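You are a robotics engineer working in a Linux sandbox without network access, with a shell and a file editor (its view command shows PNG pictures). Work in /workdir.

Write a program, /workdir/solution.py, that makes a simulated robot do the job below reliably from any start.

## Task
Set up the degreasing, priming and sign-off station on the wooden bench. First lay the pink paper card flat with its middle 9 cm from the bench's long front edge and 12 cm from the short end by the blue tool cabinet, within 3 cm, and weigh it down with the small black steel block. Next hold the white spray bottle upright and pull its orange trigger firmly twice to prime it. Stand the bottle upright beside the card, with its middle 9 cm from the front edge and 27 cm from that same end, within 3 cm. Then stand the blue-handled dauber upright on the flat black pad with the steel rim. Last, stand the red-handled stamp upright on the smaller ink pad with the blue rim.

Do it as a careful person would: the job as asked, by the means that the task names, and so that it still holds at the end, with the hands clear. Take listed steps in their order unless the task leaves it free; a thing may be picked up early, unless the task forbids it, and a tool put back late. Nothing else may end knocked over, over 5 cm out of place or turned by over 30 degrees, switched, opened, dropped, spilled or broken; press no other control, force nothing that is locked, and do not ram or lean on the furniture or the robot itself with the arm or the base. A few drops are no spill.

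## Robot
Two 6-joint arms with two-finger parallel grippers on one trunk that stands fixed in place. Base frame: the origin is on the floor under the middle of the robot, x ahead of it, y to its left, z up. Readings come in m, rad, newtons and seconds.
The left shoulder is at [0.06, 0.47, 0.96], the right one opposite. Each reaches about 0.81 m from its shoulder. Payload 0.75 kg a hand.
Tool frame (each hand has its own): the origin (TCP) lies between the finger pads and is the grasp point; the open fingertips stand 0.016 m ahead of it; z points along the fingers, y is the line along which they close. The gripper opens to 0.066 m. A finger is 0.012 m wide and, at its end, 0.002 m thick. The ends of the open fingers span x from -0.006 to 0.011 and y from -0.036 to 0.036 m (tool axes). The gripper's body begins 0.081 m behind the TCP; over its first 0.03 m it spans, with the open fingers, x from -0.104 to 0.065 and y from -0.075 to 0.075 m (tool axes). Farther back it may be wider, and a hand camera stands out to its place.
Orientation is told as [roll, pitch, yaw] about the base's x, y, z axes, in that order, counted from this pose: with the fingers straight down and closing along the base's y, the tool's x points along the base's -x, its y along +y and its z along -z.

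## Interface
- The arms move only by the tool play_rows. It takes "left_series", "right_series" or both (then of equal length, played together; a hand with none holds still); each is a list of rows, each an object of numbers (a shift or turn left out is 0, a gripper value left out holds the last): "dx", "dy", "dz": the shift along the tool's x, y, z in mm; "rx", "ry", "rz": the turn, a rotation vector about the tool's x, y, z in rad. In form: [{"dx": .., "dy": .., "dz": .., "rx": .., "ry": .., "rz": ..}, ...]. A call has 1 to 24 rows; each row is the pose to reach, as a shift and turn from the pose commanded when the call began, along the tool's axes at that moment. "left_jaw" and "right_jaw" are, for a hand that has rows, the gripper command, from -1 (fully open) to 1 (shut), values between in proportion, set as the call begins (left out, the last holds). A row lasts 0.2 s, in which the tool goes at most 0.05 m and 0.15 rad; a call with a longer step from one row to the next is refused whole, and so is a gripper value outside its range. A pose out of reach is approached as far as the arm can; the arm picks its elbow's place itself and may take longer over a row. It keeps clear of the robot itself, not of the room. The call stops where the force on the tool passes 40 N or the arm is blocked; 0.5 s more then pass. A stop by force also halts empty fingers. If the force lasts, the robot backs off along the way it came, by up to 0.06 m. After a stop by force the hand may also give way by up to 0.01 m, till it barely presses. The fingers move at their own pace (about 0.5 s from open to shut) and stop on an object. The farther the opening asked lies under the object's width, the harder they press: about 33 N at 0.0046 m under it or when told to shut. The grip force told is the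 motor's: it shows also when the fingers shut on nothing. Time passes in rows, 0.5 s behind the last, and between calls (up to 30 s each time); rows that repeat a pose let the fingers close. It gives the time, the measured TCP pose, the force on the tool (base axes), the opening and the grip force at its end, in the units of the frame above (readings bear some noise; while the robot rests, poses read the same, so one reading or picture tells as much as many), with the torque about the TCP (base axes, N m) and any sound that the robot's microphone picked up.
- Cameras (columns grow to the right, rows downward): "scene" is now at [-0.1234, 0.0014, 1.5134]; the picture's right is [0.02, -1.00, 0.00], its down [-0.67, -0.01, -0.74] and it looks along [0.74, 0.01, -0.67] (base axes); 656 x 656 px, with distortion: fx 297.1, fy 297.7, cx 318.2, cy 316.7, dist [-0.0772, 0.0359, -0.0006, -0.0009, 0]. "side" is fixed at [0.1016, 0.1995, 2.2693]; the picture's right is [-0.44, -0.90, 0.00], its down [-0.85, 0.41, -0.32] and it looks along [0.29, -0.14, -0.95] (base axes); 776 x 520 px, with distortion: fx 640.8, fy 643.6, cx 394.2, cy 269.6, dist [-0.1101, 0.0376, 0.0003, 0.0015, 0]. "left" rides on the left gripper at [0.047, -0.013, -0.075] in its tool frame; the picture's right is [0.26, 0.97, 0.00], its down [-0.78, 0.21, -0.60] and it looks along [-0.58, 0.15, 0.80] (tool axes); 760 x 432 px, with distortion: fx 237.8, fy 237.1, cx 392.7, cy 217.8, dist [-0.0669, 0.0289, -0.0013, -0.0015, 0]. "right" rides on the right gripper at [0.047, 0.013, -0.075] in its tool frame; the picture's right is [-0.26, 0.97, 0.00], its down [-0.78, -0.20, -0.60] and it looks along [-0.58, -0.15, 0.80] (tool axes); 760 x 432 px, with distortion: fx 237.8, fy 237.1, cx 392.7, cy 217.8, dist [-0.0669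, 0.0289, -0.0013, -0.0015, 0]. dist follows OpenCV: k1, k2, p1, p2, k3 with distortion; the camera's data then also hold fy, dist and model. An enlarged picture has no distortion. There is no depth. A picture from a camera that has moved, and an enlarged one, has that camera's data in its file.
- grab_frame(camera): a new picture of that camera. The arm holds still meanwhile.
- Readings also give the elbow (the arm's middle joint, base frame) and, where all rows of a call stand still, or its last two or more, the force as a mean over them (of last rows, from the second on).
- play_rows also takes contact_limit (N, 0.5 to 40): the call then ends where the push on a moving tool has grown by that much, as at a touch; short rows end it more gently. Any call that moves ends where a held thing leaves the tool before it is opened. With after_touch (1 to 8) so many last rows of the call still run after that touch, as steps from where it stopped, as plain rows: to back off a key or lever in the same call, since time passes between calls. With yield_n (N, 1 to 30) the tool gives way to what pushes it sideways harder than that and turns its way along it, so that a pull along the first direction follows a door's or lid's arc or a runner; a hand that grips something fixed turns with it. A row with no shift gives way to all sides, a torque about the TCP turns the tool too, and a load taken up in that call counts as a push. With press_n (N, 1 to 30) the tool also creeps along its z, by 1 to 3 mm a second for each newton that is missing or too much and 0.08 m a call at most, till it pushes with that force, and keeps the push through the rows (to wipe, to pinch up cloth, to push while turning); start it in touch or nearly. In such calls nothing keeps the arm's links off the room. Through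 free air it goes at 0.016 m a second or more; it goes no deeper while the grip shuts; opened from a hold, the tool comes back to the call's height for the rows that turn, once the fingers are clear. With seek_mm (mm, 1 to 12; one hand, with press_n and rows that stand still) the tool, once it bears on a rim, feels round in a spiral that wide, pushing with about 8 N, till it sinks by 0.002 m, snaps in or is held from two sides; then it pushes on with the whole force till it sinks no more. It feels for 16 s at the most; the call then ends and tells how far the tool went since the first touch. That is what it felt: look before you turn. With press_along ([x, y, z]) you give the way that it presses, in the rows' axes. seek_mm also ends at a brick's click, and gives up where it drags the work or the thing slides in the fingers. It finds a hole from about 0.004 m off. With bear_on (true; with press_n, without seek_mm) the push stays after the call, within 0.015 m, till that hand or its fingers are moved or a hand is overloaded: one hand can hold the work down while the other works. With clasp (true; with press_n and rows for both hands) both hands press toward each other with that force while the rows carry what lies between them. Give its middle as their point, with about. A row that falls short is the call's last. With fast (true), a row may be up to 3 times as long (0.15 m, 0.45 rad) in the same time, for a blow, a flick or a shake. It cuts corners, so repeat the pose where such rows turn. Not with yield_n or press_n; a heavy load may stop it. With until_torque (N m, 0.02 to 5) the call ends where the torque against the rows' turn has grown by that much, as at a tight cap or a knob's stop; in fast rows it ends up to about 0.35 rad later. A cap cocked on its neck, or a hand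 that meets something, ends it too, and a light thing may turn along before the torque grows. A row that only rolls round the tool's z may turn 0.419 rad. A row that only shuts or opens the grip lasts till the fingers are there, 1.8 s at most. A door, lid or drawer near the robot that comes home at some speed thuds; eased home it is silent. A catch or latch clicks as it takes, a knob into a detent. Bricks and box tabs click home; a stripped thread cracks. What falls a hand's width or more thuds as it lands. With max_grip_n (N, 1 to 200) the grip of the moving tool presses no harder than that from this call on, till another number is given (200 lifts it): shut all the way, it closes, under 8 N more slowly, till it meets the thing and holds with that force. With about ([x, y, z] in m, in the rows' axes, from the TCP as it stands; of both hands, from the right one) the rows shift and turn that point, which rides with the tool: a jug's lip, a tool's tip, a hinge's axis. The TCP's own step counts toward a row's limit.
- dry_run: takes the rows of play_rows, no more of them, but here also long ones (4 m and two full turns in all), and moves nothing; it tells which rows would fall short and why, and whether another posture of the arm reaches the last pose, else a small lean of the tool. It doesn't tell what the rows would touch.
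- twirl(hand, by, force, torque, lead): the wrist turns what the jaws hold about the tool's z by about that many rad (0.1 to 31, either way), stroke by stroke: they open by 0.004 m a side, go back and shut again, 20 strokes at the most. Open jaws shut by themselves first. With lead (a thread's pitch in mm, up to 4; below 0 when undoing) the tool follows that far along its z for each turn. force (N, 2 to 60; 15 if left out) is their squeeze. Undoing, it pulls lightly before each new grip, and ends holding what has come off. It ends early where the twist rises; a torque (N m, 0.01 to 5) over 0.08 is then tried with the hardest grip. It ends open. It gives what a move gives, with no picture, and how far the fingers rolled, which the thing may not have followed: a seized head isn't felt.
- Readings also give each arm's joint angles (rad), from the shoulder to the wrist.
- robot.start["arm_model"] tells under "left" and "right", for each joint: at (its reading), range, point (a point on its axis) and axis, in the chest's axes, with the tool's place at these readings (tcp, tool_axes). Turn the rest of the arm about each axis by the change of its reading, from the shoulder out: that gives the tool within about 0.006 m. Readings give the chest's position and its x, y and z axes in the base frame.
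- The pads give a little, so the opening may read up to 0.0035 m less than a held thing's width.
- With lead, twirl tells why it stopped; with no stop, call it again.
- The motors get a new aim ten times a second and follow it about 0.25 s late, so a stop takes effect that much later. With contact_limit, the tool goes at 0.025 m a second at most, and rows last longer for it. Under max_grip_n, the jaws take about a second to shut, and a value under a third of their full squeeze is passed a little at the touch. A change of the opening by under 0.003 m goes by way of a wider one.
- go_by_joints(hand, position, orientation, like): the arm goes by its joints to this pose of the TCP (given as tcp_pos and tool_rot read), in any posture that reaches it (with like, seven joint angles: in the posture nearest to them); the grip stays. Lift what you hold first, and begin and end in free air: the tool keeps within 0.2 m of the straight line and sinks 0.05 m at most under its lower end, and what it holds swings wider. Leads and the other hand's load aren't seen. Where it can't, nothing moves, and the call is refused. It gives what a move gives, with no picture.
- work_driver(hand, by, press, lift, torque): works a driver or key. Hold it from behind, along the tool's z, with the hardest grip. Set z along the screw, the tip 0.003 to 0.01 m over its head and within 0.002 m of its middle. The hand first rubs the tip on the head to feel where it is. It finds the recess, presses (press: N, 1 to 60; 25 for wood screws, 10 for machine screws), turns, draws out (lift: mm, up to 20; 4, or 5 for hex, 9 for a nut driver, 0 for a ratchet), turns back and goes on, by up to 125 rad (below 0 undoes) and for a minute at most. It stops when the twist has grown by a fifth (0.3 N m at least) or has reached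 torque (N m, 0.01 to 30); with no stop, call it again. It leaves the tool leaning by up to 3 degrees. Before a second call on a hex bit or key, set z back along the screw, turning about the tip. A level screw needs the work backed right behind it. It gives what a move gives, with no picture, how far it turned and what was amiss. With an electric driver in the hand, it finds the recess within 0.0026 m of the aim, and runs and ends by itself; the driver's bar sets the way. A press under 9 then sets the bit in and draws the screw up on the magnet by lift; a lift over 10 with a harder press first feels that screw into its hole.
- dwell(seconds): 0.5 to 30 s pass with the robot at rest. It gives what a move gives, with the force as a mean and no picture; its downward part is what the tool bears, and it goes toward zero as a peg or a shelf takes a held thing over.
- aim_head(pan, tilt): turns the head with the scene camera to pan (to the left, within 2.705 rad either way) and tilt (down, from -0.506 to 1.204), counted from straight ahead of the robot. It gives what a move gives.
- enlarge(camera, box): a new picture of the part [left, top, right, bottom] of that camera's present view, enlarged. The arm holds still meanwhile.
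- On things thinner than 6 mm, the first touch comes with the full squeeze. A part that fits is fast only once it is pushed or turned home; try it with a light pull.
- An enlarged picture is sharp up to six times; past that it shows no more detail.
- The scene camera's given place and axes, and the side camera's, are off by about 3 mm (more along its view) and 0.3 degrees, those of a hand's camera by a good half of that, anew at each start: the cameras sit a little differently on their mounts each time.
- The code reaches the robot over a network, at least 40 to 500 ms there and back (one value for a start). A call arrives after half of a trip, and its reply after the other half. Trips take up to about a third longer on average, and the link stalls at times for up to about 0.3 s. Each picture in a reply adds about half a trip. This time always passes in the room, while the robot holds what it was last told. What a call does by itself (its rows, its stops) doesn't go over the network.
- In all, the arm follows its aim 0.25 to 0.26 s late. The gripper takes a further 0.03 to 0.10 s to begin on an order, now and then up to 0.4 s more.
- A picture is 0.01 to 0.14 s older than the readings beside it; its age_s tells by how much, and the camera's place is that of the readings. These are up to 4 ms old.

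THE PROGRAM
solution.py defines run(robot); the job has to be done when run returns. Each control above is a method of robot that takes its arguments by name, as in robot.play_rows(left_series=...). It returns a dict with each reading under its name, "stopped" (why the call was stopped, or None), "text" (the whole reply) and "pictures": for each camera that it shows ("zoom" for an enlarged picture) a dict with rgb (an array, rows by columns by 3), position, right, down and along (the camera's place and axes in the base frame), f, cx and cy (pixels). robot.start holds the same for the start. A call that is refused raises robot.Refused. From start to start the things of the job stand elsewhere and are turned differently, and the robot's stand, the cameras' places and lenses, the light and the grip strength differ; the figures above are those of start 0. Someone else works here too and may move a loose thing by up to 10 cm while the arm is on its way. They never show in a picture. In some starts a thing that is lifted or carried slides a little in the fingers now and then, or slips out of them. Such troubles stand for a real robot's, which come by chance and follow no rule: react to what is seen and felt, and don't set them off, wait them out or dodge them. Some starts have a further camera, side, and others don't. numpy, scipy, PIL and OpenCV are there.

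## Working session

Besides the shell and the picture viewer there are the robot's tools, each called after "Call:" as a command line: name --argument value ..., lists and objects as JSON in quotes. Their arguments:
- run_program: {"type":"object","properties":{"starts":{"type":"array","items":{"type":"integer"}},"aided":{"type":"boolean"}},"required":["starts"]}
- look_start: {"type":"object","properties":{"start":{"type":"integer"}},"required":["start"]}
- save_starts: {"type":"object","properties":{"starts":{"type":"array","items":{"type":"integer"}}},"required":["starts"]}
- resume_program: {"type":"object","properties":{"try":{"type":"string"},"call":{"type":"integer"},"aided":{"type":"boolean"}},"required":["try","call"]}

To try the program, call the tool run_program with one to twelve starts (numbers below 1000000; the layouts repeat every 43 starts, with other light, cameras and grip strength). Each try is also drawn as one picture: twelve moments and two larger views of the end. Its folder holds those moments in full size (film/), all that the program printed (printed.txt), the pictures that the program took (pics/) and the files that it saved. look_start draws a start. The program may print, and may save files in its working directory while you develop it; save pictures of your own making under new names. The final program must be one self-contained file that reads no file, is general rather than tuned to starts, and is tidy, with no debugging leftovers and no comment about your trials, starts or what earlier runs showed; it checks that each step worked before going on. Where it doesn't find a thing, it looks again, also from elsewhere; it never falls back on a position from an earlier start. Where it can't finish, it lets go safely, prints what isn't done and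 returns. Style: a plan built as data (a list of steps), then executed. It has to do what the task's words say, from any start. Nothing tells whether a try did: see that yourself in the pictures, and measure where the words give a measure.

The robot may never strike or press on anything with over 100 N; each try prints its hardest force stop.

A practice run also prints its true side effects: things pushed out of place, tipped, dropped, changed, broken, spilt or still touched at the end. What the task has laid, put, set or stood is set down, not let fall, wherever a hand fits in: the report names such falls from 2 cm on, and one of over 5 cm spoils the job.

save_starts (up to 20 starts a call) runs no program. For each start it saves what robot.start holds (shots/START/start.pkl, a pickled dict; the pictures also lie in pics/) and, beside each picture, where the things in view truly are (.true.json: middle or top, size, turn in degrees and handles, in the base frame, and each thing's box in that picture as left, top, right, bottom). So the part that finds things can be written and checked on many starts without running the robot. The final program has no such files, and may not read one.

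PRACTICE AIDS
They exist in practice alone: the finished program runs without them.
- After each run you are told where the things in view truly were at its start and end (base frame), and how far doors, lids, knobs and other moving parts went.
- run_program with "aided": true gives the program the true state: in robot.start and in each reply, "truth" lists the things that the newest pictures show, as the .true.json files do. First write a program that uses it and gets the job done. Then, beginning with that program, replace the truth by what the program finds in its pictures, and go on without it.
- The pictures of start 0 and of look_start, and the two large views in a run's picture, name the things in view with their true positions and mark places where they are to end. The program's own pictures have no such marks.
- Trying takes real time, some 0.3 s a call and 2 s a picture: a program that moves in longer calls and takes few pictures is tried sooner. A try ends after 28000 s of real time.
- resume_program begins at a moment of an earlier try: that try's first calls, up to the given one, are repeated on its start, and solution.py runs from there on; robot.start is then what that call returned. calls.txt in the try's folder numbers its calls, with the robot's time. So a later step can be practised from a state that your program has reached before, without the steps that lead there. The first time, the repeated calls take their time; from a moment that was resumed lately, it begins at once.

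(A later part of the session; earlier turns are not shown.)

View /workdir/m_side.png

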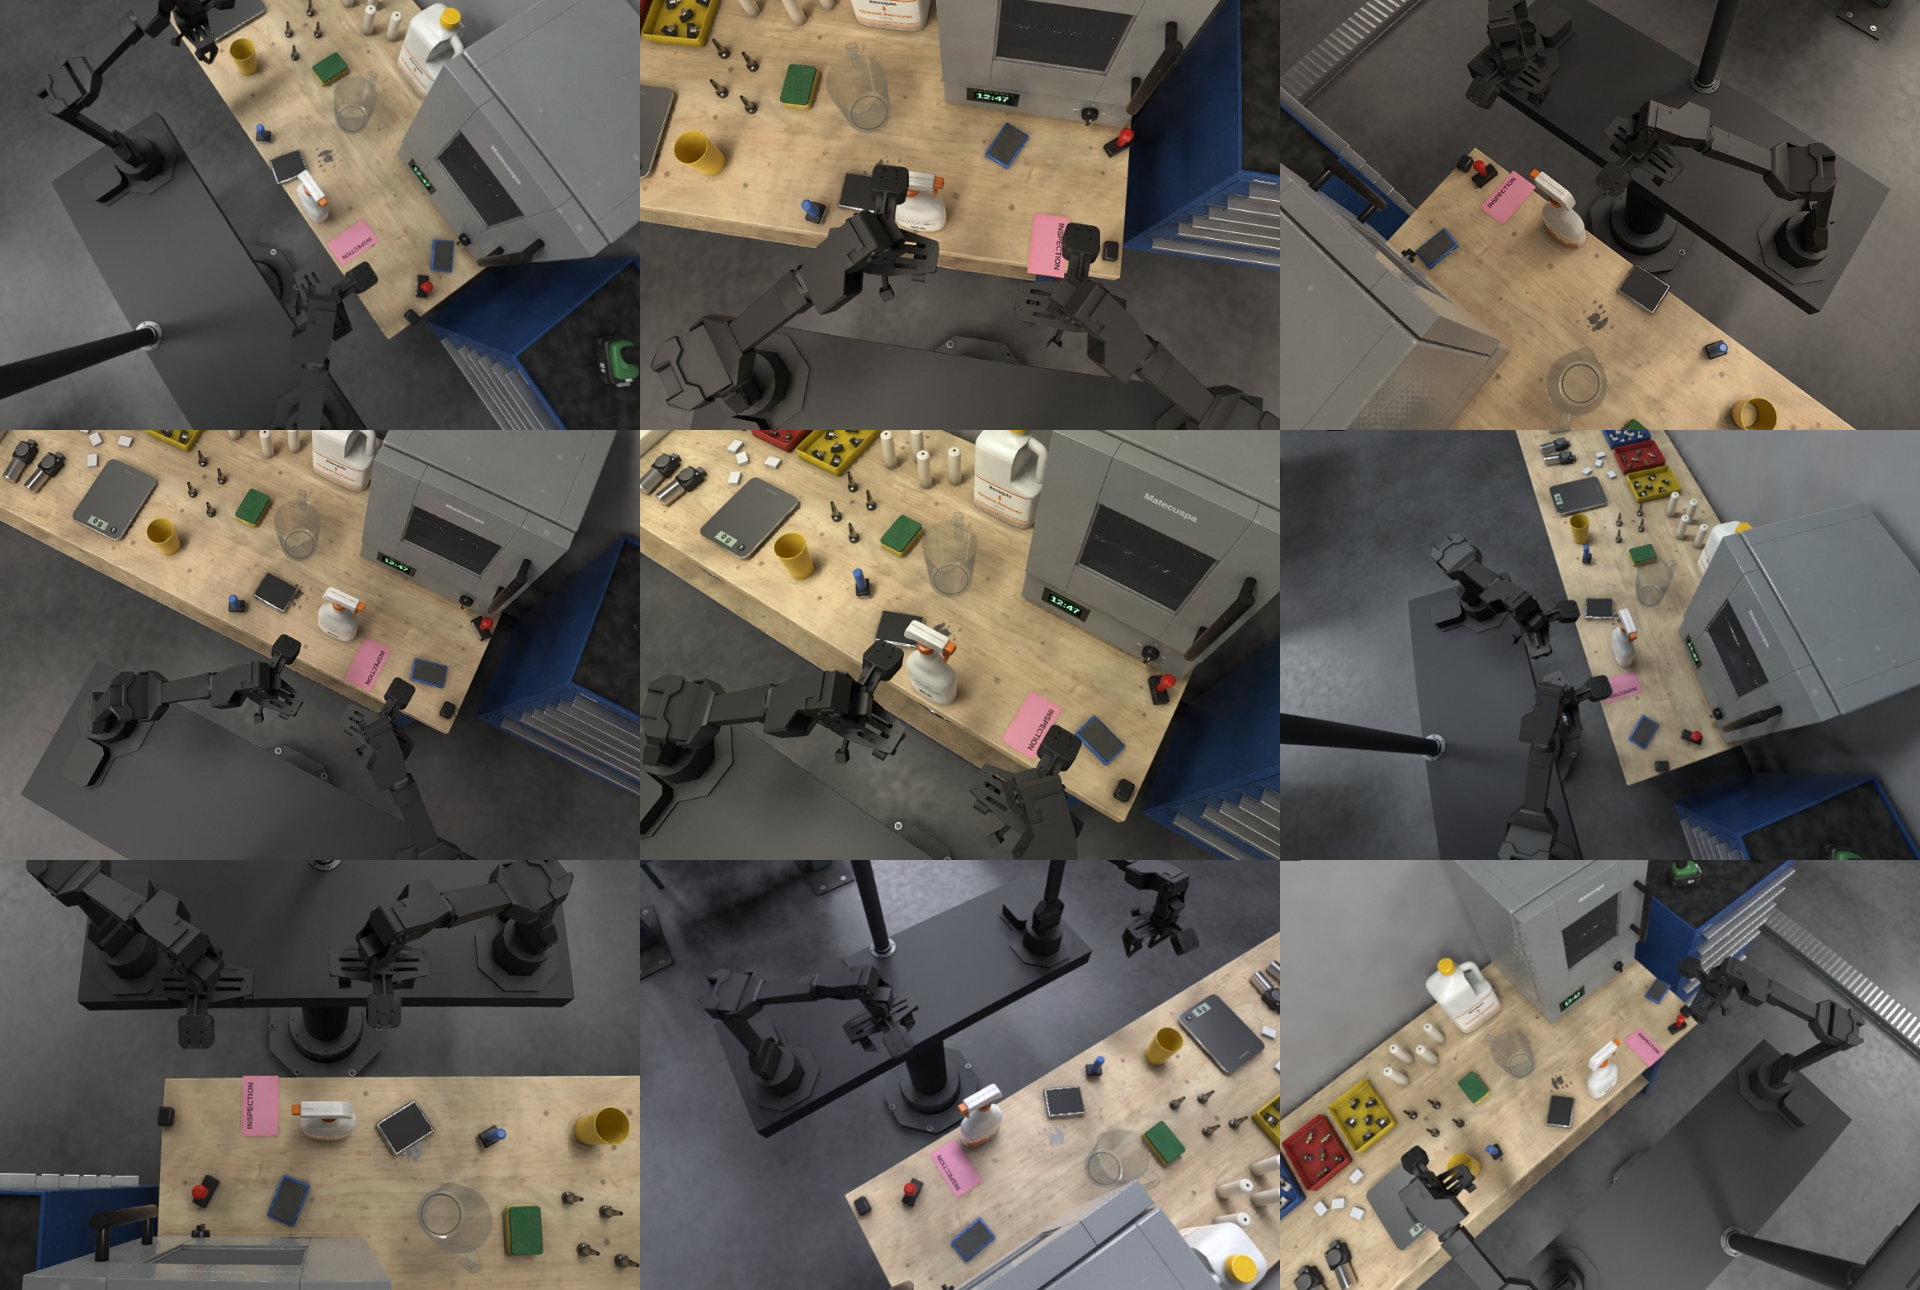

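View /workdir/m_scene.png

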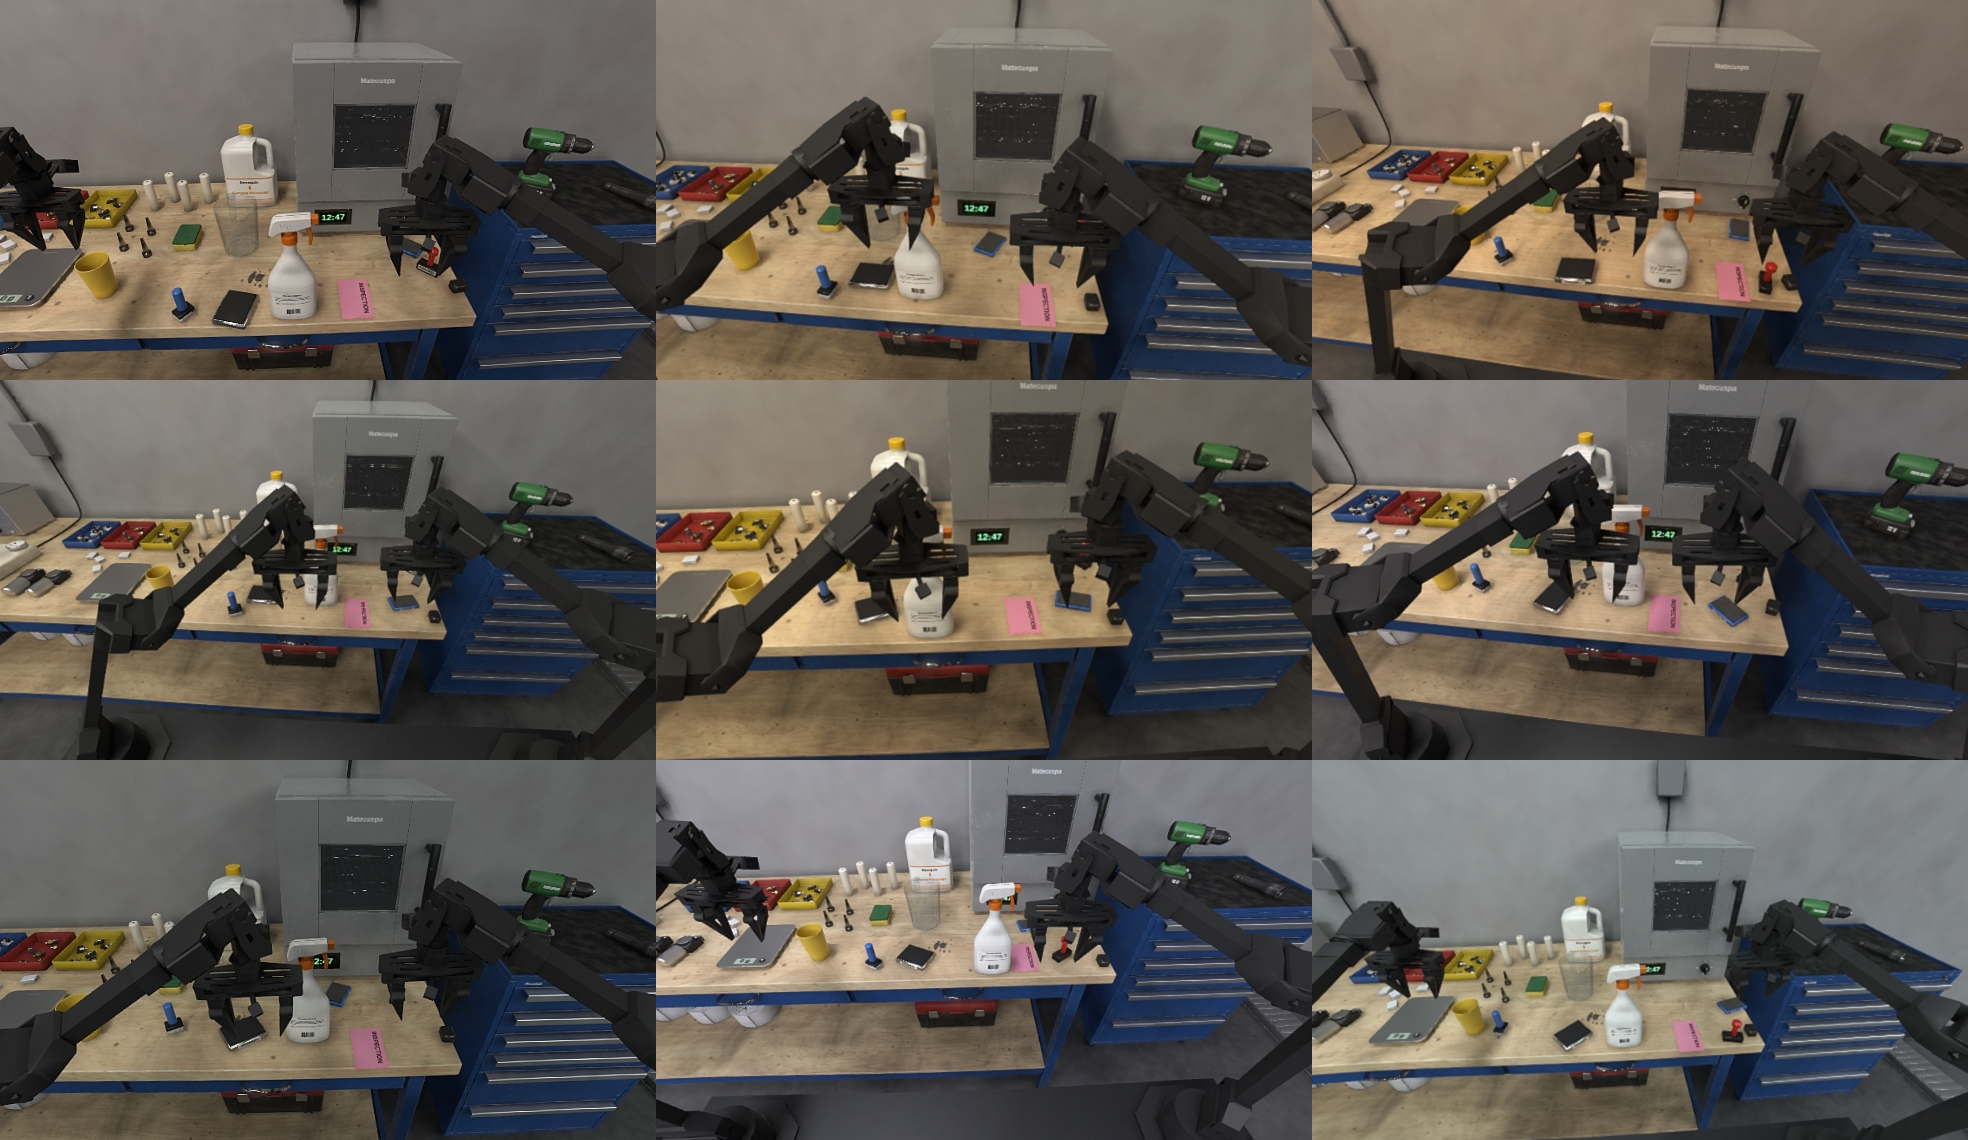

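```bash
mkdir -p /workdir/dev && cd /workdir && cat > dev/base0.py <<'E'
import numpy as np, cv2, pickle, json, time
from scipy.spatial.transform import Rotation as Rot
R0=np.diag([-1.,1.,-1.])
def rot_of(rpy): return Rot.from_euler('xyz',rpy).as_matrix()@R0
def rpy_of(R): return Rot.from_matrix(R@R0.T).as_euler('xyz')
def tool(az,tilt,roll=0):
    return Rot.from_euler('z',az).as_matrix()@Rot.from_euler('y',-tilt).as_matrix()@R0@Rot.from_euler('z',roll).as_matrix()
class Bot:
    def __init__(s,robot):
        s.r=robot; s.last=robot.start; s.log=[]
        s.cmd={h:s.pose(h) for h in('left','right')}
    def pose(s,h): return np.array(s.last[h+'_tcp_pos']),rot_of(s.last[h+'_tool_rot'])
    def call(s,name,**k):
        r=getattr(s.r,name)(**k)
        if 'left_tcp_pos' in r: s.last=r
        s.log.append((name,k,r,{h:(p.copy(),R.copy()) for h,(p,R) in s.cmd.items()}))
        return r
    def rows(s,h,p,R,n):
        p0,R0_=s.cmd[h]; d=R0_.T@(np.array(p)-p0)*1000; w=Rot.from_matrix(R0_.T@R).as_rotvec()
        return [dict(zip(('dx','dy','dz','rx','ry','rz'),map(float,np.r_[d,w]*(i+1)/n))) for i in range(n)]
    def go(s,step=0.04,hold=0,**k):
        T={h:k.pop(h) for h in('left','right') if h in k}
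        n=1
        for h,(p,R) in T.items():
            n=max(n,int(np.ceil(np.linalg.norm(p-s.cmd[h][0])/step)),int(np.ceil(Rot.from_matrix(s.cmd[h][1].T@R).magnitude()/0.14)))
        for h,(p,R) in T.items():
            r=s.rows(h,p,R,n); k[h+'_series']=r+[r[-1]]*hold
        for h,(p,R) in T.items(): s.cmd[h]=(np.array(p,float),R)
        r=s.call('play_rows',**k)
        for h in T:
            p,R=s.pose(h)
            print(h,'cmd',s.cmd[h][0].round(4),'err mm',((p-s.cmd[h][0])*1000).round(1),'rot',np.degrees(Rot.from_matrix(R@s.cmd[h][1].T).as_rotvec()).round(1),'F',r[h+'_force'],'gap',r[h+'_finger_gap'],r[h+'_grasp_force'],'stop',r['stopped'],'t',r['time'])
        return r
    def save(s,name='log.pkl'): pickle.dump((s.r.start,s.log),open(name,'wb'))
def project(pic,P):
    d=np.atleast_2d(P)-pic['position']; x=d@pic['right']/(d@pic['along']); y=d@pic['down']/(d@pic['along'])
    k=pic.get('dist')
    if k is not None:
        r2=x*x+y*y; g=1+k[0]*r2+k[1]*r2*r2
        x,y=x*g+2*k[2]*x*y+k[3]*(r2+2*x*x),y*g+k[2]*(r2+2*y*y)+2*k[3]*x*y
    return np.c_[pic['cx']+pic['f']*x,pic['cy']+pic.get('fy',pic['f'])*y]
def zoom(b,pic,cam,P,half):
    u,v=project(pic,P)[0]
    return b.call('enlarge',camera=cam,box=[int(u-half),int(v-half),int(u+half),int(v+half)])
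E
cat dev/base0.py > solution.py; cat >> solution.py <<'E'
def run(robot):
    b=Bot(robot)
    print(robot.start.keys()); print(robot.start.get('truth'))
    r=b.call('dry_run',left_series=[dict(dx=0,dy=300)],right_series=[dict(dx=-700)]); print(r)
    r=b.go(left=(np.array([0.25,0.5,1.15]),tool(0,0)),right=(np.array([0.25,-0.5,1.15]),tool(0,0)))
    print(r['text']); print(r.keys(), r['pictures'].keys())
    r=b.call('grab_frame',camera='scene'); print(r['text'], r.keys()); sc=r['pictures']['scene']
    r=zoom(b,sc,'scene',[0.5,0.05,0.95],150); print(r['text'],{k:(v.shape if k=='rgb' else v) for k,v in r['pictures']['zoom'].items()})
    zoom(b,sc,'scene',[0.418,0.055,1.035],55)
    zoom(b,sc,'scene',[0.418,0.045,1.13],25)
    zoom(b,sc,'scene',[0.53,-0.25,0.92],50)
    zoom(b,sc,'scene',[0.47,0.25,0.92],60)
    sd=b.call('grab_frame',camera='side')['pictures']['side']
    zoom(b,sd,'side',[0.25,-0.5,1.25],80)
    b.call('aim_head',pan=-0.9,tilt=0.6)
    sc=b.call('grab_frame',camera='scene')['pictures']['scene']
    zoom(b,sc,'scene',[0.25,-0.5,1.23],90)
    b.save()
E
```

```text
(no output)
```

Call:
run_program --starts '[0]' --aided true

```text
start 0: the program crashed; ended at 4 s after 10 calls; force stops 0; side effects: none; picture: runs/004_start0/film.png
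truly, at the start (base frame, m): index card middle [0.465, -0.085, 0.901], turned 180.0 degrees; fitting bench top top [0.73, 0.85, 0.9], turned -90.0 degrees; setting block middle [0.451, -0.327, 0.912], turned 18.0 degrees; spray bottle middle [0.418, 0.055, 1.035], turned 90.0 degrees; spray bottle trigger middle [0.418, 0.019, 1.125], turned to -0.0 degrees (shut 0.0, open 20.0); primer dauber middle [0.421, 0.372, 0.942], turned 98.0 degrees; primer pad middle [0.513, 0.131, 0.909], turned -98.0 degrees; rubber stamp middle [0.581, -0.167, 0.939], turned 151.0 degrees; ink pad middle [0.597, -0.247, 0.907], turned 176.0 degrees
truly, at the end (base frame, m): index card middle [0.465, -0.085, 0.901], turned 180.0 degrees; fitting bench top top [0.73, 0.85, 0.9], turned -90.0 degrees; setting block middle [0.451, -0.327, 0.912], turned 18.0 degrees; spray bottle middle [0.418, 0.055, 1.035], turned 90.0 degrees; spray bottle trigger middle [0.418, 0.019, 1.125], turned to -0.0 degrees (shut 0.0, open 20.0); primer dauber middle [0.421, 0.372, 0.942], turned 98.0 degrees; primer pad middle [0.513, 0.131, 0.909], turned -98.0 degrees; rubber stamp middle [0.581, -0.167, 0.939], turned 151.0 degrees; ink pad middle [0.597, -0.247, 0.907], turned 176.0 degrees; plastic cup middle [0.5, 0.56, 0.95], turned 180.0 degrees; kitchen scale tare button middle [0.464, 0.725, 0.919], slid to -0.0 (shut 0.0, open 0.002)
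truly, parts that move: spray bottle trigger turns from 0 (shut) to 20 (open) degrees: -0 at the start, -0 to -0 on the way, -0 at the end; kitchen scale tare button slides from 0 (shut) to 2 (open) mm: -0 at the start, -0 to -0 on the way, -0 at the end
ger_gap: 0.0659
left_grasp_force: 0.0
left_joint angles: [-0.18, -0.494, 0.0, 1.74, 0.014, 1.897, -0.178]
left_elbow: [-0.0268, 0.4558, 1.2477]
right_tcp_pos: [0.2522, -0.5004, 1.1474]
right_tool_rot: [0.012, 0.002, 0.0]
right_force: [3.9, -2.2, -0.1]
right_moment: [-0.15, -0.38, -0.07]
right_finger_gap: 0.0659
right_grasp_force: 0.1
right_joint angles: [-0.169, -0.492, 0.0, 1.742, 0.012, 1.897, -0.166]
right_elbow: [-0.027, -0.4584, 1.2554]
left joints allow a turn about the tool's z of: [2.793, -3.142]
right joints allow a turn about the tool's z of: [3.142, -2.793]
chest position: [-0.0, 0.0, 0.9598]
chest axes: [[1.0, 0.0, 0.0], [0.0, 1.0, 0.0], [0.0, 0.0, 1.0]]
head pan, tilt: [0.016, 0.733]
dict_keys(['stopped', 'text', 'time', 'left_tcp_pos', 'left_tool_rot', 'left_force', 'left_moment', 'left_finger_gap', 'left_grasp_force', 'left_joint angles', 'left_elbow', 'right_tcp_pos', 'right_tool_rot', 'right_force', 'right_moment', 'right_finger_gap', 'right_grasp_force', 'right_joint angles', 'right_elbow', "left joints allow a turn about the tool's z of", "right joints allow a turn about the tool's z of", 'chest position', 'chest axes', 'head pan, tilt', 'truth', 'pictures']) dict_keys([])
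taken dict_keys(['stopped', 'text', 'taken', 'truth', 'pictures'])
2.12 times; it has an f, cx and cy of its own {'position': array([-1.2340e-01,  1.4000e-03,  1.5134e+00]), 'right': array([ 0.0163, -0.9999,  0.    ]), 'down': array([-0.6687, -0.0109, -0.7434]), 'along': array([ 0.7433,  0.0121, -0.6688]), 'f': 628.9, 'cx': 359.0, 'cy': 326.7, 'age_s': 0.025, 'rgb': (656, 656, 3)}
Traceback (most recent call last):
  File "solution.py", line 58, in run
    zoom(b,sd,'side',[0.25,-0.5,1.25],80)
    ~~~~^^^^^^^^^^^^^^^^^^^^^^^^^^^^^^^^^
  File "solution.py", line 44, in zoom
    return b.call('enlarge',camera=cam,box=[int(u-half),int(v-half),int(u+half),int(v+half)])
           ~~~~~~^^^^^^^^^^^^^^^^^^^^^^^^^^^^^^^^^^^^^^^^^^^^^^^^^^^^^^^^^^^^^^^^^^^^^^^^^^^^
  File "solution.py", line 14, in call
    r=getattr(s.r,name)(**k)
Refused: 793 is not a number from 0 to 776
```

```bash
cd /workdir; ls -R runs/004_start0; head -c 5000 runs/004_start0/printed.txt | cut -c1-1500 | sed -n 1,14p; cat runs/004_start0/calls.txt | cut -c1-200
```

```text
runs/004_start0:
calls.txt
film
film.png
pics
printed.txt
solution.py

runs/004_start0/film:
00_0s.png
01_0s.png
02_0s.png
03_3s.png
04_3s.png
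05_3s.png
06_3s.png
07_3s.png
08_3s.png
09_4s.png
10_4s.png
11_4s.png

runs/004_start0/pics:
000_left.json
000_left.png
000_right.json
000_right.png
000_scene.json
000_scene.png
000_side.json
000_side.png
003_scene.json
003_scene.png
004_zoom.json
004_zoom.png
005_zoom.json
005_zoom.png
006_zoom.json
006_zoom.png
007_zoom.json
007_zoom.png
008_zoom.json
008_zoom.png
009_side.json
009_side.png
dict_keys(['stopped', 'text', 'time', 'left_tcp_pos', 'left_tool_rot', 'left_force', 'left_moment', 'left_finger_gap', 'left_grasp_force', 'left_joint angles', 'left_elbow', 'right_tcp_pos', 'right_tool_rot', 'right_force', 'right_moment', 'right_finger_gap', 'right_grasp_force', 'right_joint angles', 'right_elbow', 'chest position', 'chest axes', 'head pan, tilt', 'truth', 'pictures', 'arm_model'])
[{'name': 'index card', 'centre': [0.465, -0.085, 0.901], 'size': [0.127, 0.076, 0.002], 'yaw': 180.0, 'tilt': 0, 'foot_top_z': [0.9, 0.902]}, {'name': 'fitting bench top', 'top': [0.73, 0.85, 0.9], 'size': [2.388, 0.688], 'yaw': -90.0}, {'name': 'setting block', 'centre': [0.451, -0.327, 0.912], 'size': [0.04, 0.03, 0.025], 'yaw': 18.0, 'tilt': 0, 'foot_top_z': [0.9, 0.925]}, {'name': 'spray bottle', 'centre': [0.418, 0.055, 1.035], 'size': [0.111, 0.058, 0.27], 'yaw': 90.0, 'tilt': 0, 'foot_top_z': [0.9, 1.17]}, {'name': 'spray bottle trigger', 'centre': [0.418, 0.019, 1.125], 'handles': [[0.418, 0.012, 1.12]], 'moves': 'turns', 'axis': [1.0, 0.0, 0.0], 'pivot': [0.418, 0.023, 1.148], 'now': -0.0, 'shut_open': [0.0, 20.0]}, {'name': 'primer dauber', 'centre': [0.421, 0.372, 0.942], 'size': [0.042, 0.032, 0.085], 'yaw': 98.0, 'tilt': 0, 'foot_top_z': [0.9, 0.985]}, {'name': 'primer pad', 'centre': [0.513, 0.131, 0.909], 'size': [0.1, 0.08, 0.019], 'yaw': -98.0, 'tilt': 0, 'foot_top_z':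 [0.9, 0.919]}, {'name': 'rubber stamp', 'centre': [0.581, -0.167, 0.939], 'size': [0.062, 0.03, 0.078], 'yaw': 151.0, 'tilt': 0, 'foot_top_z': [0.9, 0.978]}, {'name': 'ink pad', 'centre': [0.597, -0.247, 0.907], 'size': [0.09, 0.06, 0.014], 'yaw': 176.0, 'tilt': 0, 'foot_top_z': [0.9, 0.914]}]
{'stopped': None, 'text': 'right hand would fall short: row 1 (row 1: joint 5 at its end (1 is at the shoulder); short by 0.596 m and 0.0 rad; no clear posture reaches the last pose from here)', 'right hand would fall short': 'row 1 (row 1: joint 5 at its end (1 is at the shoulder); short by 0.596 m and 0.0 rad; no clear posture reaches the last pose from here)', 'truth': [{'name': 'index card', 'centre': [0.465, -0.085, 0.901], 'size': [0.127, 0.076, 0.002], 'yaw': 180.0, 'tilt': 0, 'foot_top_z': [0.9, 0.902]}, {'name': 'fitting bench top', 'top': [0.73, 0.85, 0.9], 'size': [2.388, 0.688], 'yaw': -90.0}, {'name': 'setting block', 'centre': [0.451, -0.327, 0.912], 'size': [0.04, 0.03, 0.025], 'yaw': 18.0, 'tilt': 0, 'foot_top_z': [0.9, 0.925]}, {'name': 'spray bottle', 'centre': [0.418, 0.055, 1.035], 'size': [0.111, 0.058, 0.27], 'yaw': 90.0, 'tilt': 0, 'foot_top_z': [0.9, 1.17]}, {'name': 'spray bottle trigger', 'centre': [0.418, 0.019, 1.125], 'handles': [[0.418, 0.012, 1.12]], 'moves': 'turns', 'axis': [1.0, 0.0, 0.0], 'pivot': [0.418, 0.023, 1.148], 'now': -0.0, 'shut_open': [0.0, 20.0]}, {'name': 'primer dauber', 'centre': [0.421, 0.372, 0.942], 'size': [0.042, 0.032, 0.085], 'yaw': 98.0, 'tilt': 0, 'foot_top_z': [0.9, 0.985]}, {'name': 'primer pad', 'centre': [0.513, 0.131, 0.909], 'size': [0.1, 0.08, 0.019], 'yaw': -98.0, 'tilt': 0, 'foot_top_z': [0.9, 0.919]}, {'name': 'rubber stamp', 'centre': [0.581, -0.167, 0.939], 'size': [0.062, 0.03, 0.078], 'yaw': 151.0, 'tilt
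left cmd [0.25 0.5  1.15] err mm [ 1.6  2.2 -1.9] rot [-0.7  0.  -0.1] F [6.8, 1.0, 6.7] gap 0.0659 0.0 stop None t 2.9
right cmd [ 0.25 -0.5   1.15] err mm [ 2.2 -0.4 -2.6] rot [ 0.7  0.1 -0. ] F [3.9, -2.2, -0.1] gap 0.0659 0.1 stop None t 2.9
time: 2.9
left_tcp_pos: [0.2516, 0.5022, 1.1481]
left_tool_rot: [-0.012, 0.0, -0.002]
left_force: [6.8, 1.0, 6.7]
left_moment: [0.13, -0.2, 0.08]
left_finger_gap: 0.0659
left_grasp_force: 0.0
left_joint angles: [-0.18, -0.494, 0.0, 1.74, 0.014, 1.897, -0.178]
left_elbow: [-0.0268, 0.4558, 1.2477]
1 0.1 s dry_run
2 2.9 s play_rows
3 3.0 s grab_frame
4 3.1 s enlarge
5 3.2 s enlarge
6 3.4 s enlarge
7 3.5 s enlarge
8 3.6 s enlarge
9 3.7 s grab_frame
```

```bash
cd /workdir; cat > dev/mont.py <<'E'
import sys,cv2,numpy as np
out,cols,w=sys.argv[1],int(sys.argv[2]),int(sys.argv[3])
ims=[cv2.imread(f) for f in sys.argv[4:]]
names=sys.argv[4:]
ims=[cv2.resize(i,(w,int(i.shape[0]*w/i.shape[1])),interpolation=cv2.INTER_AREA if w<i.shape[1] else cv2.INTER_CUBIC) for i in ims]
for i,n in zip(ims,names): cv2.putText(i,n.split('/')[-1][:-4],(4,14),0,0.45,(0,255,255),1)
rows=[]
for k in range(0,len(ims),cols):
    r=ims[k:k+cols]; h=max(i.shape[0] for i in r)
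    r=[np.vstack([i,np.zeros((h-i.shape[0],w,3),np.uint8)]) for i in r]+[np.zeros((h,w,3),np.uint8)]*(cols-len(r))
    rows.append(np.hstack(r))
cv2.imwrite(out,np.vstack(rows))
E
python3 dev/mont.py m.png 3 656 runs/004_start0/pics/00[3-8]*.png
```

```text
(no output)
```

View /workdir/m.png

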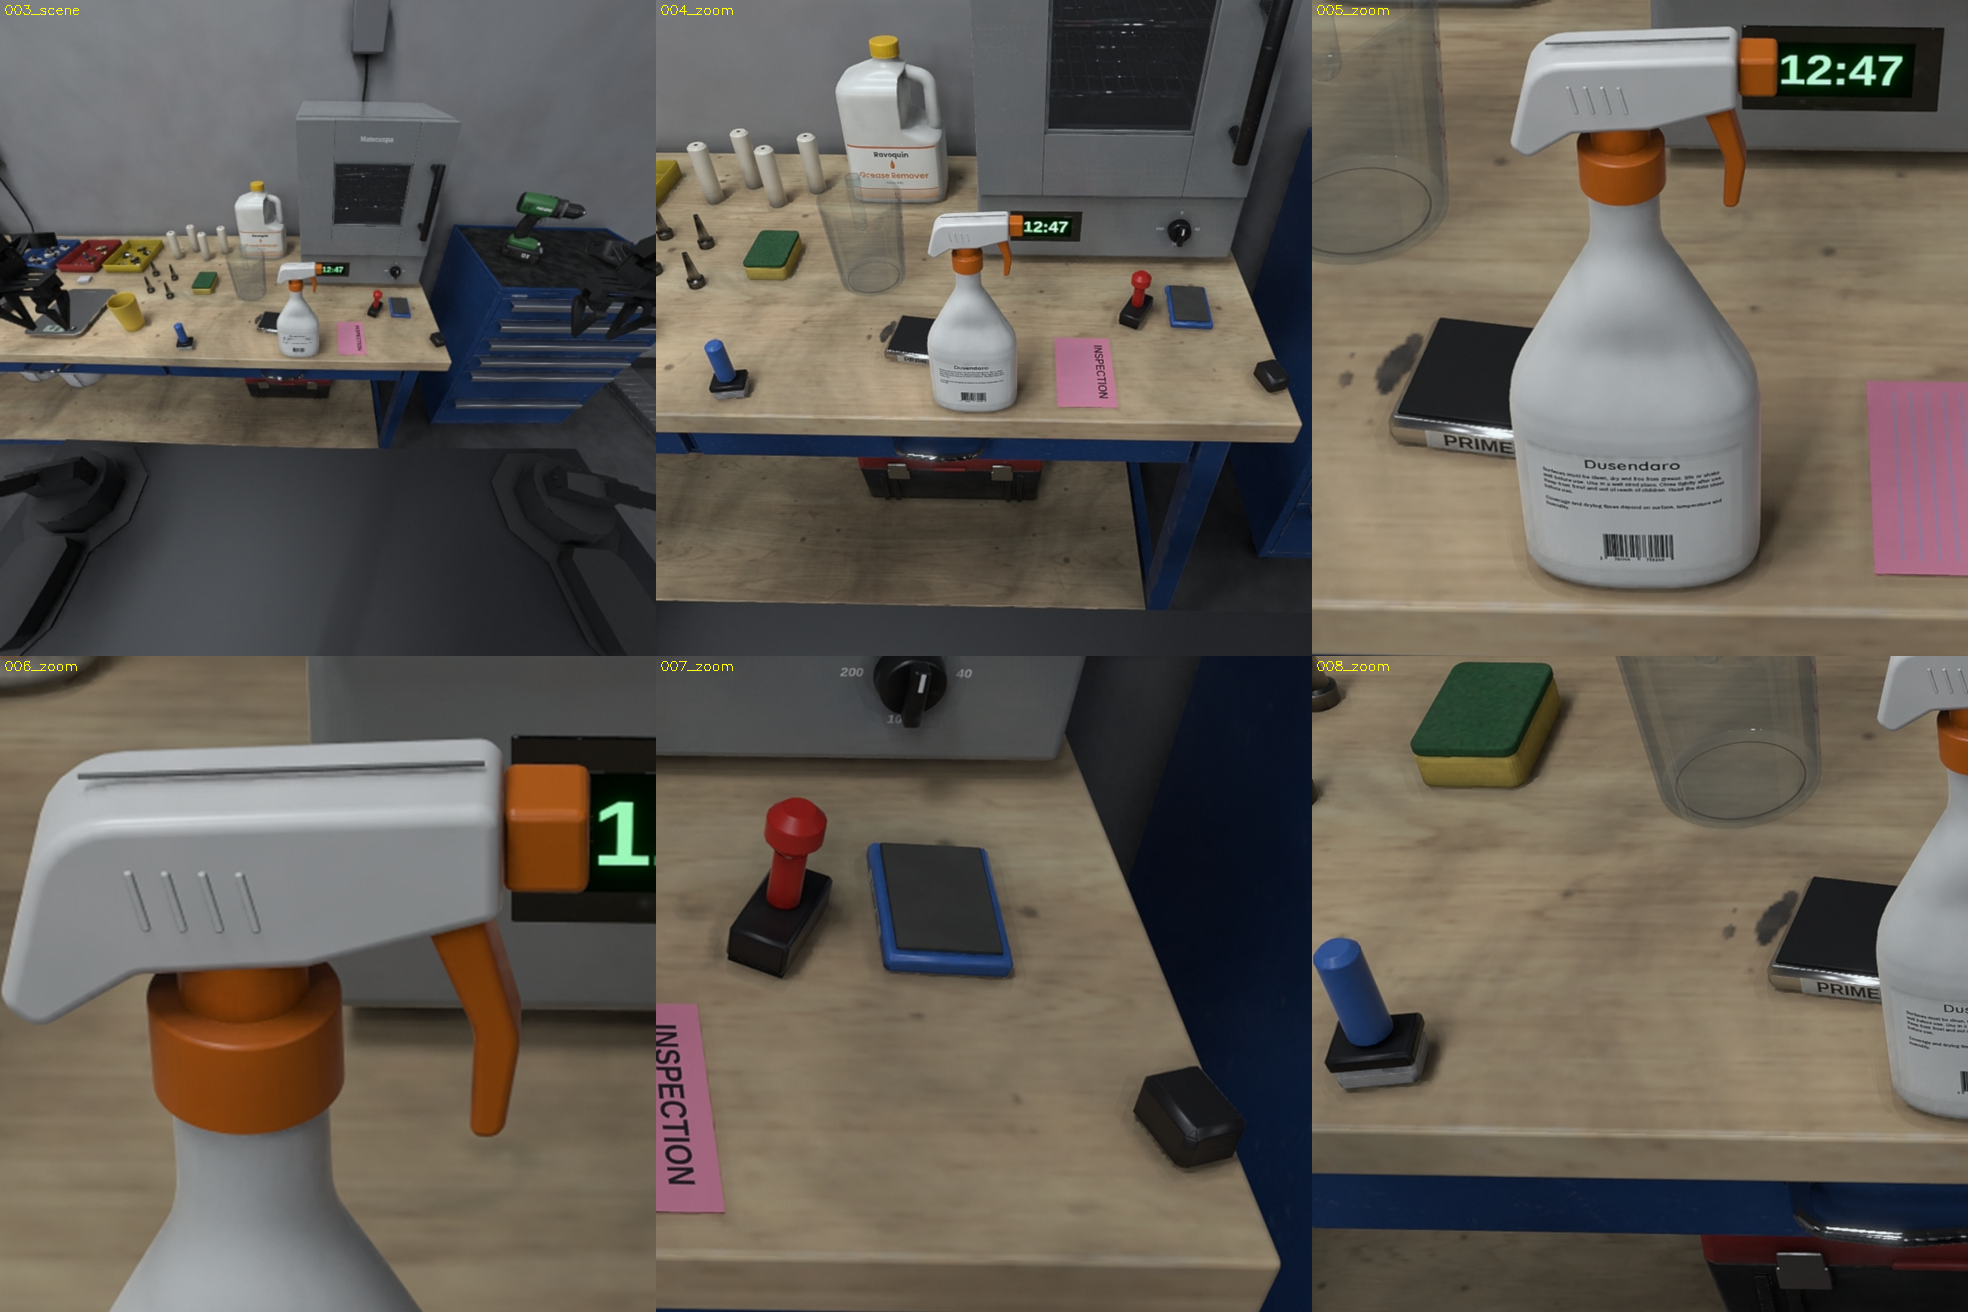

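```bash
cd /workdir; cat > dev/m1.py <<'E'
import json,numpy as np
def hit(f,uv,ax,val):
    c=json.load(open(f)); d=np.array(c['along'])+np.array(c['right'])*(uv[0]-c['cx'])/c['f']+np.array(c['down'])*(uv[1]-c['cy'])/c['f']
    p=np.array(c['position']); return p+d*(val-p[ax])/d[ax]
f='runs/004_start0/pics/006_zoom.json'
for n,uv in dict(collarL=(150,1040),collarR=(343,1040),neckL=(175,1150),neckR=(330,1150),trig_tip=(488,1135),knee=(520,1020),kneeL=(478,1025),tipR=(505,1125),nozR=(590,825),nozL=(507,825),tail=(3,1000),colltopL=(148,1000),collbotL=(153,1075),shoulderL=(176,1200)).items():
    print(n,(hit(f,(uv[0],uv[1]-656),0,0.418)*1000).round(1))
f='runs/004_start0/pics/005_zoom.json'
for n,uv in dict(bodyL=(1510,390),bodyR=(1760,390),botL=(1527,545),botR=(1760,545)).items():
    print(n,(hit(f,(uv[0]-1312,uv[1]),0,0.418)*1000).round(1))
f='runs/004_start0/pics/007_zoom.json'
for n,uv in dict(knobL=(765,825),knobR=(827,825),top=(797,805),stemL=(770,880),stemR=(803,880),stem0=(784,898),stem1=(791,848)).items():
    print(n,(hit(f,(uv[0]-656,uv[1]-656),0,0.581)*1000).round(1))
for n,uv in dict(corner=(1278,1262),e=(700,1247),end=(1068,735)).items():
    print(n,(hit(f,(uv[0]-656,uv[1]-656),2,0.9)*1000).round(1))
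f='runs/004_start0/pics/008_zoom.json'
for n,uv in dict(L=(1315,965),R=(1362,955),top=(1338,948),bot=(1370,1030)).items():
    print(n,(hit(f,(uv[0]-1312,uv[1]-656),0,0.421)*1000).round(1))
E
python3 dev/m1.py
cat dev/base0.py > solution.py; sed -i 's/box=\[int(u-half),int(v-half),int(u+half),int(v+half)\]/box=[max(0,int(u-half)),max(0,int(v-half)),min(pic["rgb"].shape[1],int(u+half)),min(pic["rgb"].shape[0],int(v+half))]/' solution.py dev/base0.py; cat >> solution.py <<'E'
def run(robot):
    b=Bot(robot); D=np.radians
    b.go(left=(np.array([0.25,0.5,1.15]),tool(0,0)),right=(np.array([0.25,-0.3,1.2]),tool(0,0)))
    sc=b.call('grab_frame',camera='scene')['pictures']['scene']
    zoom(b,sc,'scene',[0.5,0.05,0.95],150)
    def shot(p,R,c=None,**k):
        b.go(right=(np.array(p),R),**k)
        zoom(b,sc,'scene',np.array(p)-R[:,2]*0.08,85)
        b.call('grab_frame',camera='right')
    shot([0.33,-0.1,1.2],tool(D(90),D(90)))
    shot([0.33,-0.1,1.2],tool(D(90),D(90),D(45)))
    shot([0.33,-0.1,1.2],tool(D(90),D(90),D(135)))
    shot([0.36,-0.2,1.1],tool(D(40),D(45),D(160)))
    shot([0.48,-0.2,1.03],tool(D(20),D(40),D(165)))
    shot([0.48,-0.2,1.03],tool(D(20),D(40),D(165)),right_jaw=1)
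    shot([0.42,-0.25,1.1],tool(D(20),D(20),D(80)))
    shot([0.42,-0.25,1.05],tool(D(20),D(20),D(0)),right_jaw=-1)
    shot([0.45,-0.2,0.98],tool(D(0),D(0),D(0)))
    b.save()
E
```

```text
collarL [ 418.    77.2 1120.3]
collarR [ 418.    44.1 1120.7]
neckL [ 418.    74.4 1096.7]
neckR [ 418.    47.2 1097. ]
trig_tip [ 418.    19.4 1100.6]
knee [ 418.    13.7 1125.2]
kneeL [ 418.    20.9 1124.1]
tipR [ 418.    16.4 1102.9]
nozR [ 418.     2.2 1164.4]
nozL [ 418.    15.7 1164.2]
tail [ 418.   101.7 1128.4]
colltopL [ 418.    77.  1128.7]
collbotL [ 418.    77.2 1112.9]
shoulderL [ 418.    74.9 1085.5]
bodyL [ 418.   113.9 1001.8]
bodyR [ 418.     8.1 1003.5]
botL [418.  115.2 903.8]
botR [418.    7.9 905.7]
knobL [ 581.  -150.5  971.7]
knobR [ 581.  -179.3  972.1]
top [ 581.  -163.8  983.5]
stemL [ 581.  -157.   938.7]
stemR [ 581.  -172.6  939. ]
stem0 [ 581.  -165.1  927.7]
stem1 [ 581.  -164.4  958.3]
corner [ 383.2 -346.4  900. ]
e [ 387.3 -109.   900. ]
end [ 759.3 -350.   900. ]
L [421.  388.2 979.5]
R [421.  363.2 986.6]
top [421.  373.3 991. ]
bot [421.  375.4 934.3]
```

Call:
run_program --starts '[0]'

```text
start 0: the program ran to its end; ended at 25 s after 30 calls; force stops 0; side effects: none; picture: runs/005_start0/film.png
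truly, at the start (base frame, m): index card middle [0.465, -0.085, 0.901], turned 180.0 degrees; fitting bench top top [0.73, 0.85, 0.9], turned -90.0 degrees; setting block middle [0.451, -0.327, 0.912], turned 18.0 degrees; spray bottle middle [0.418, 0.055, 1.035], turned 90.0 degrees; spray bottle trigger middle [0.418, 0.019, 1.125], turned to -0.0 degrees (shut 0.0, open 20.0); primer dauber middle [0.421, 0.372, 0.942], turned 98.0 degrees; primer pad middle [0.513, 0.131, 0.909], turned -98.0 degrees; rubber stamp middle [0.581, -0.167, 0.939], turned 151.0 degrees; ink pad middle [0.597, -0.247, 0.907], turned 176.0 degrees
truly, at the end (base frame, m): index card middle [0.465, -0.085, 0.901], turned 180.0 degrees; fitting bench top top [0.73, 0.85, 0.9], turned -90.0 degrees; setting block middle [0.451, -0.327, 0.912], turned 18.0 degrees; spray bottle middle [0.418, 0.055, 1.035], turned 90.0 degrees; spray bottle trigger middle [0.418, 0.019, 1.125], turned to -0.0 degrees (shut 0.0, open 20.0); primer dauber middle [0.421, 0.372, 0.942], turned 98.0 degrees; primer pad middle [0.513, 0.131, 0.909], turned -98.0 degrees; rubber stamp middle [0.581, -0.167, 0.939], turned 151.0 degrees; ink pad middle [0.597, -0.247, 0.907], turned 176.0 degrees; warming oven heat dial middle [0.694, -0.24, 0.972], turned to -0.0 degrees (shut 0.0, open 270.0); plastic cup middle [0.5, 0.56, 0.95], turned 180.0 degrees; kitchen scale tare button middle [0.464, 0.725, 0.919], slid to -0.0 (shut 0.0, open 0.002); warming oven door middle [0.711, -0.134, 1.215], turned to 0.0 degrees (shut 0.0, open 110.0)
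truly, parts that move: spray bottle trigger turns from 0 (shut) to 20 (open) degrees: -0 at the start, -0 to -0 on the way, -0 at the end; kitchen scale tare button slides from 0 (shut) to 2 (open) mm: -0 at the start, -0 to -0 on the way, -0 at the end; warming oven door turns from 0 (shut) to 110 (open) degrees: 0 at the start, 0 to 0 on the way, 0 at the end; warming oven heat dial turns from 0 (shut) to 270 (open) degrees: -0 at the start, -0 to -0 on the way, -0 at the end
left cmd [0.25 0.5  1.15] err mm [ 1.6  2.2 -2. ] rot [-0.9  0.  -0.2] F [7.8, 1.2, 7.5] gap 0.0659 0.0 stop None t 2.9
right cmd [ 0.25 -0.3   1.2 ] err mm [ 4.2  3.  -2.3] rot [-0.1  0.2  0. ] F [9.0, 7.0, 10.3] gap 0.0659 0.1 stop None t 2.9
right cmd [ 0.33 -0.1   1.2 ] err mm [-2.9 -3.2  0.6] rot [-0.3  0.2 -0.2] F [-10.5, -5.5, -2.9] gap 0.0659 0.1 stop None t 6.7
right cmd [ 0.33 -0.1   1.2 ] err mm [-2.3 -2.1  1.8] rot [ 0.4 -0.4  0.2] F [-4.7, -1.3, 0.3] gap 0.0659 0.1 stop None t 8.7
right cmd [ 0.33 -0.1   1.2 ] err mm [-1.8 -2.   1.4] rot [ 0.1 -0.6  0.1] F [-7.4, -5.1, -2.1] gap 0.0659 0.1 stop None t 11.9
right cmd [ 0.36 -0.2   1.1 ] err mm [-2.5 -2.   1.9] rot [ 0.9 -0.1  0.1] F [-7.4, -8.5, -6.7] gap 0.0659 0.1 stop None t 14.7
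right cmd [ 0.48 -0.2   1.03] err mm [-62.   -3.2  36.7] rot [ 0.3 -2.6 12.6] F [-8.9, -8.7, -5.1] gap 0.0659 0.1 stop None t 16.1
right cmd [ 0.48 -0.2   1.03] err mm [-61.6  -3.   37.2] rot [ 0.4 -2.6 12.6] F [-7.4, -3.2, -0.8] gap 0.0 23.1 stop None t 17.5
right cmd [ 0.42 -0.25  1.1 ] err mm [-46.4 -14.6  22.7] rot [ 0.3 -1.4 11.9] F [3.9, 0.1, -8.2] gap 0.0 23.3 stop None t 20.5
right cmd [ 0.42 -0.25  1.05] err mm [-45.  -13.7  27.2] rot [ 0.1 -1.7 12.1] F [12.9, 7.2, 6.1] gap 0.0662 0.3 stop None t 23.3
right cmd [ 0.45 -0.2   0.98] err mm [-56.3 -11.1  35.8] rot [ 0.2 -3.1 12.7] F [-10.9, -9.7, -6.1] gap 0.0662 0.1 stop None t 24.9
```

```bash
cd /workdir; ls runs/005_start0; ls; python3 -c "
import pickle,glob
f=glob.glob('runs/005_start0/**/log.pkl',recursive=True)[0]
st,log=pickle.load(open(f,'rb'))
for n,k,r,c in log:
    if n=='play_rows': print(r['right_joint angles'],[ (a,b) for a,b in r.items() if not (a.startswith('left') or a.startswith('right_') or a.startswith('chest') or a in('text','pictures','time','head pan, tilt'))])
"; cd runs/005_start0/pics; python3 ../../../dev/mont.py /workdir/m.png 4 480 005_zoom.png 008_zoom.png 011_zoom.png 014_zoom.png 020_zoom.png 023_zoom.png 026_zoom.png 029_zoom.png 015_right.png 021_right.png 027_right.png 030_right.png
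```

```text
calls.txt
film
film.png
log.pkl
pics
printed.txt
solution.py
dev
m.png
m_scene.png
m_side.png
pics
runs
shots
solution.py
start0
tab.py
tab2.py
[0.726, -0.225, 0.0, 1.34, 0.002, 2.032, 0.726] [('stopped', None), ("right joints allow a turn about the tool's z of", [2.269, -3.665])]
[0.56, -0.127, 0.0, 1.909, 1.695, 1.021, -1.813] [('stopped', None), ("right joints allow a turn about the tool's z of", [4.887, -1.222])]
[0.56, -0.119, 0.0, 1.906, 1.709, 1.03, -1.049] [('stopped', None), ("right joints allow a turn about the tool's z of", [4.014, -1.92])]
[0.56, -0.119, 0.0, 1.904, 1.707, 1.028, 0.52] [('stopped', None), ("right joints allow a turn about the tool's z of", [2.443, -3.491])]
[0.745, -0.332, 0.0, 1.974, -0.038, 0.703, 2.861] [('stopped', None), ("right joints allow a turn about the tool's z of", [0.175, -5.934])]
[0.677, -0.141, 0.0, 1.885, -0.133, 0.665, 3.054] [('stopped', None), ('right hand out of reach, approached as far as the arm can', 'row 3 (row 3: joint 6 at its end (1 is at the shoulder); short by 0.033 m and 0.122 rad)'), ("right joints allow a turn about the tool's z of", [0.0, -6.109])]
[0.677, -0.141, 0.0, 1.883, -0.134, 0.663, 3.056] [('stopped', None), ("right joints allow a turn about the tool's z of", [0.0, -6.109])]
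[0.59, -0.18, 0.0, 1.607, -0.019, 1.342, 1.428] [('stopped', None), ("right joints allow a turn about the tool's z of", [1.571, -4.363])]
[0.592, -0.185, 0.0, 1.766, -0.024, 1.185, 0.033] [('stopped', None), ("right joints allow a turn about the tool's z of", [2.967, -2.967])]
[0.672, 0.185, 0.0, 1.482, -0.024, 1.428, 0.454] [('stopped', None), ("right joints allow a turn about the tool's z of", [2.443, -3.491])][ WARN:0@0.051] global loadsave.cpp:275 findDecoder imread_('008_zoom.png'): can't open/read file: check file path/integrity
[ WARN:0@0.051] global loadsave.cpp:275 findDecoder imread_('011_zoom.png'): can't open/read file: check file path/integrity
[ WARN:0@0.051] global loadsave.cpp:275 findDecoder imread_('014_zoom.png'): can't open/read file: check file path/integrity
[ WARN:0@0.051] global loadsave.cpp:275 findDecoder imread_('020_zoom.png'): can't open/read file: check file path/integrity
[ WARN:0@0.051] global loadsave.cpp:275 findDecoder imread_('023_zoom.png'): can't open/read file: check file path/integrity
[ WARN:0@0.105] global loadsave.cpp:275 findDecoder imread_('015_right.png'): can't open/read file: check file path/integrity
[ WARN:0@0.105] global loadsave.cpp:275 findDecoder imread_('021_right.png'): can't open/read file: check file path/integrity
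Traceback (most recent call last):
  File "/workdir/runs/005_start0/pics/../../../dev/mont.py", line 5, in <module>
    ims=[cv2.resize(i,(w,int(i.shape[0]*w/i.shape[1])),interpolation=cv2.INTER_AREA if w<i.shape[1] else cv2.INTER_CUBIC) for i in ims]
                             ^^^^^^^
AttributeError: 'NoneType' object has no attribute 'shape'
```

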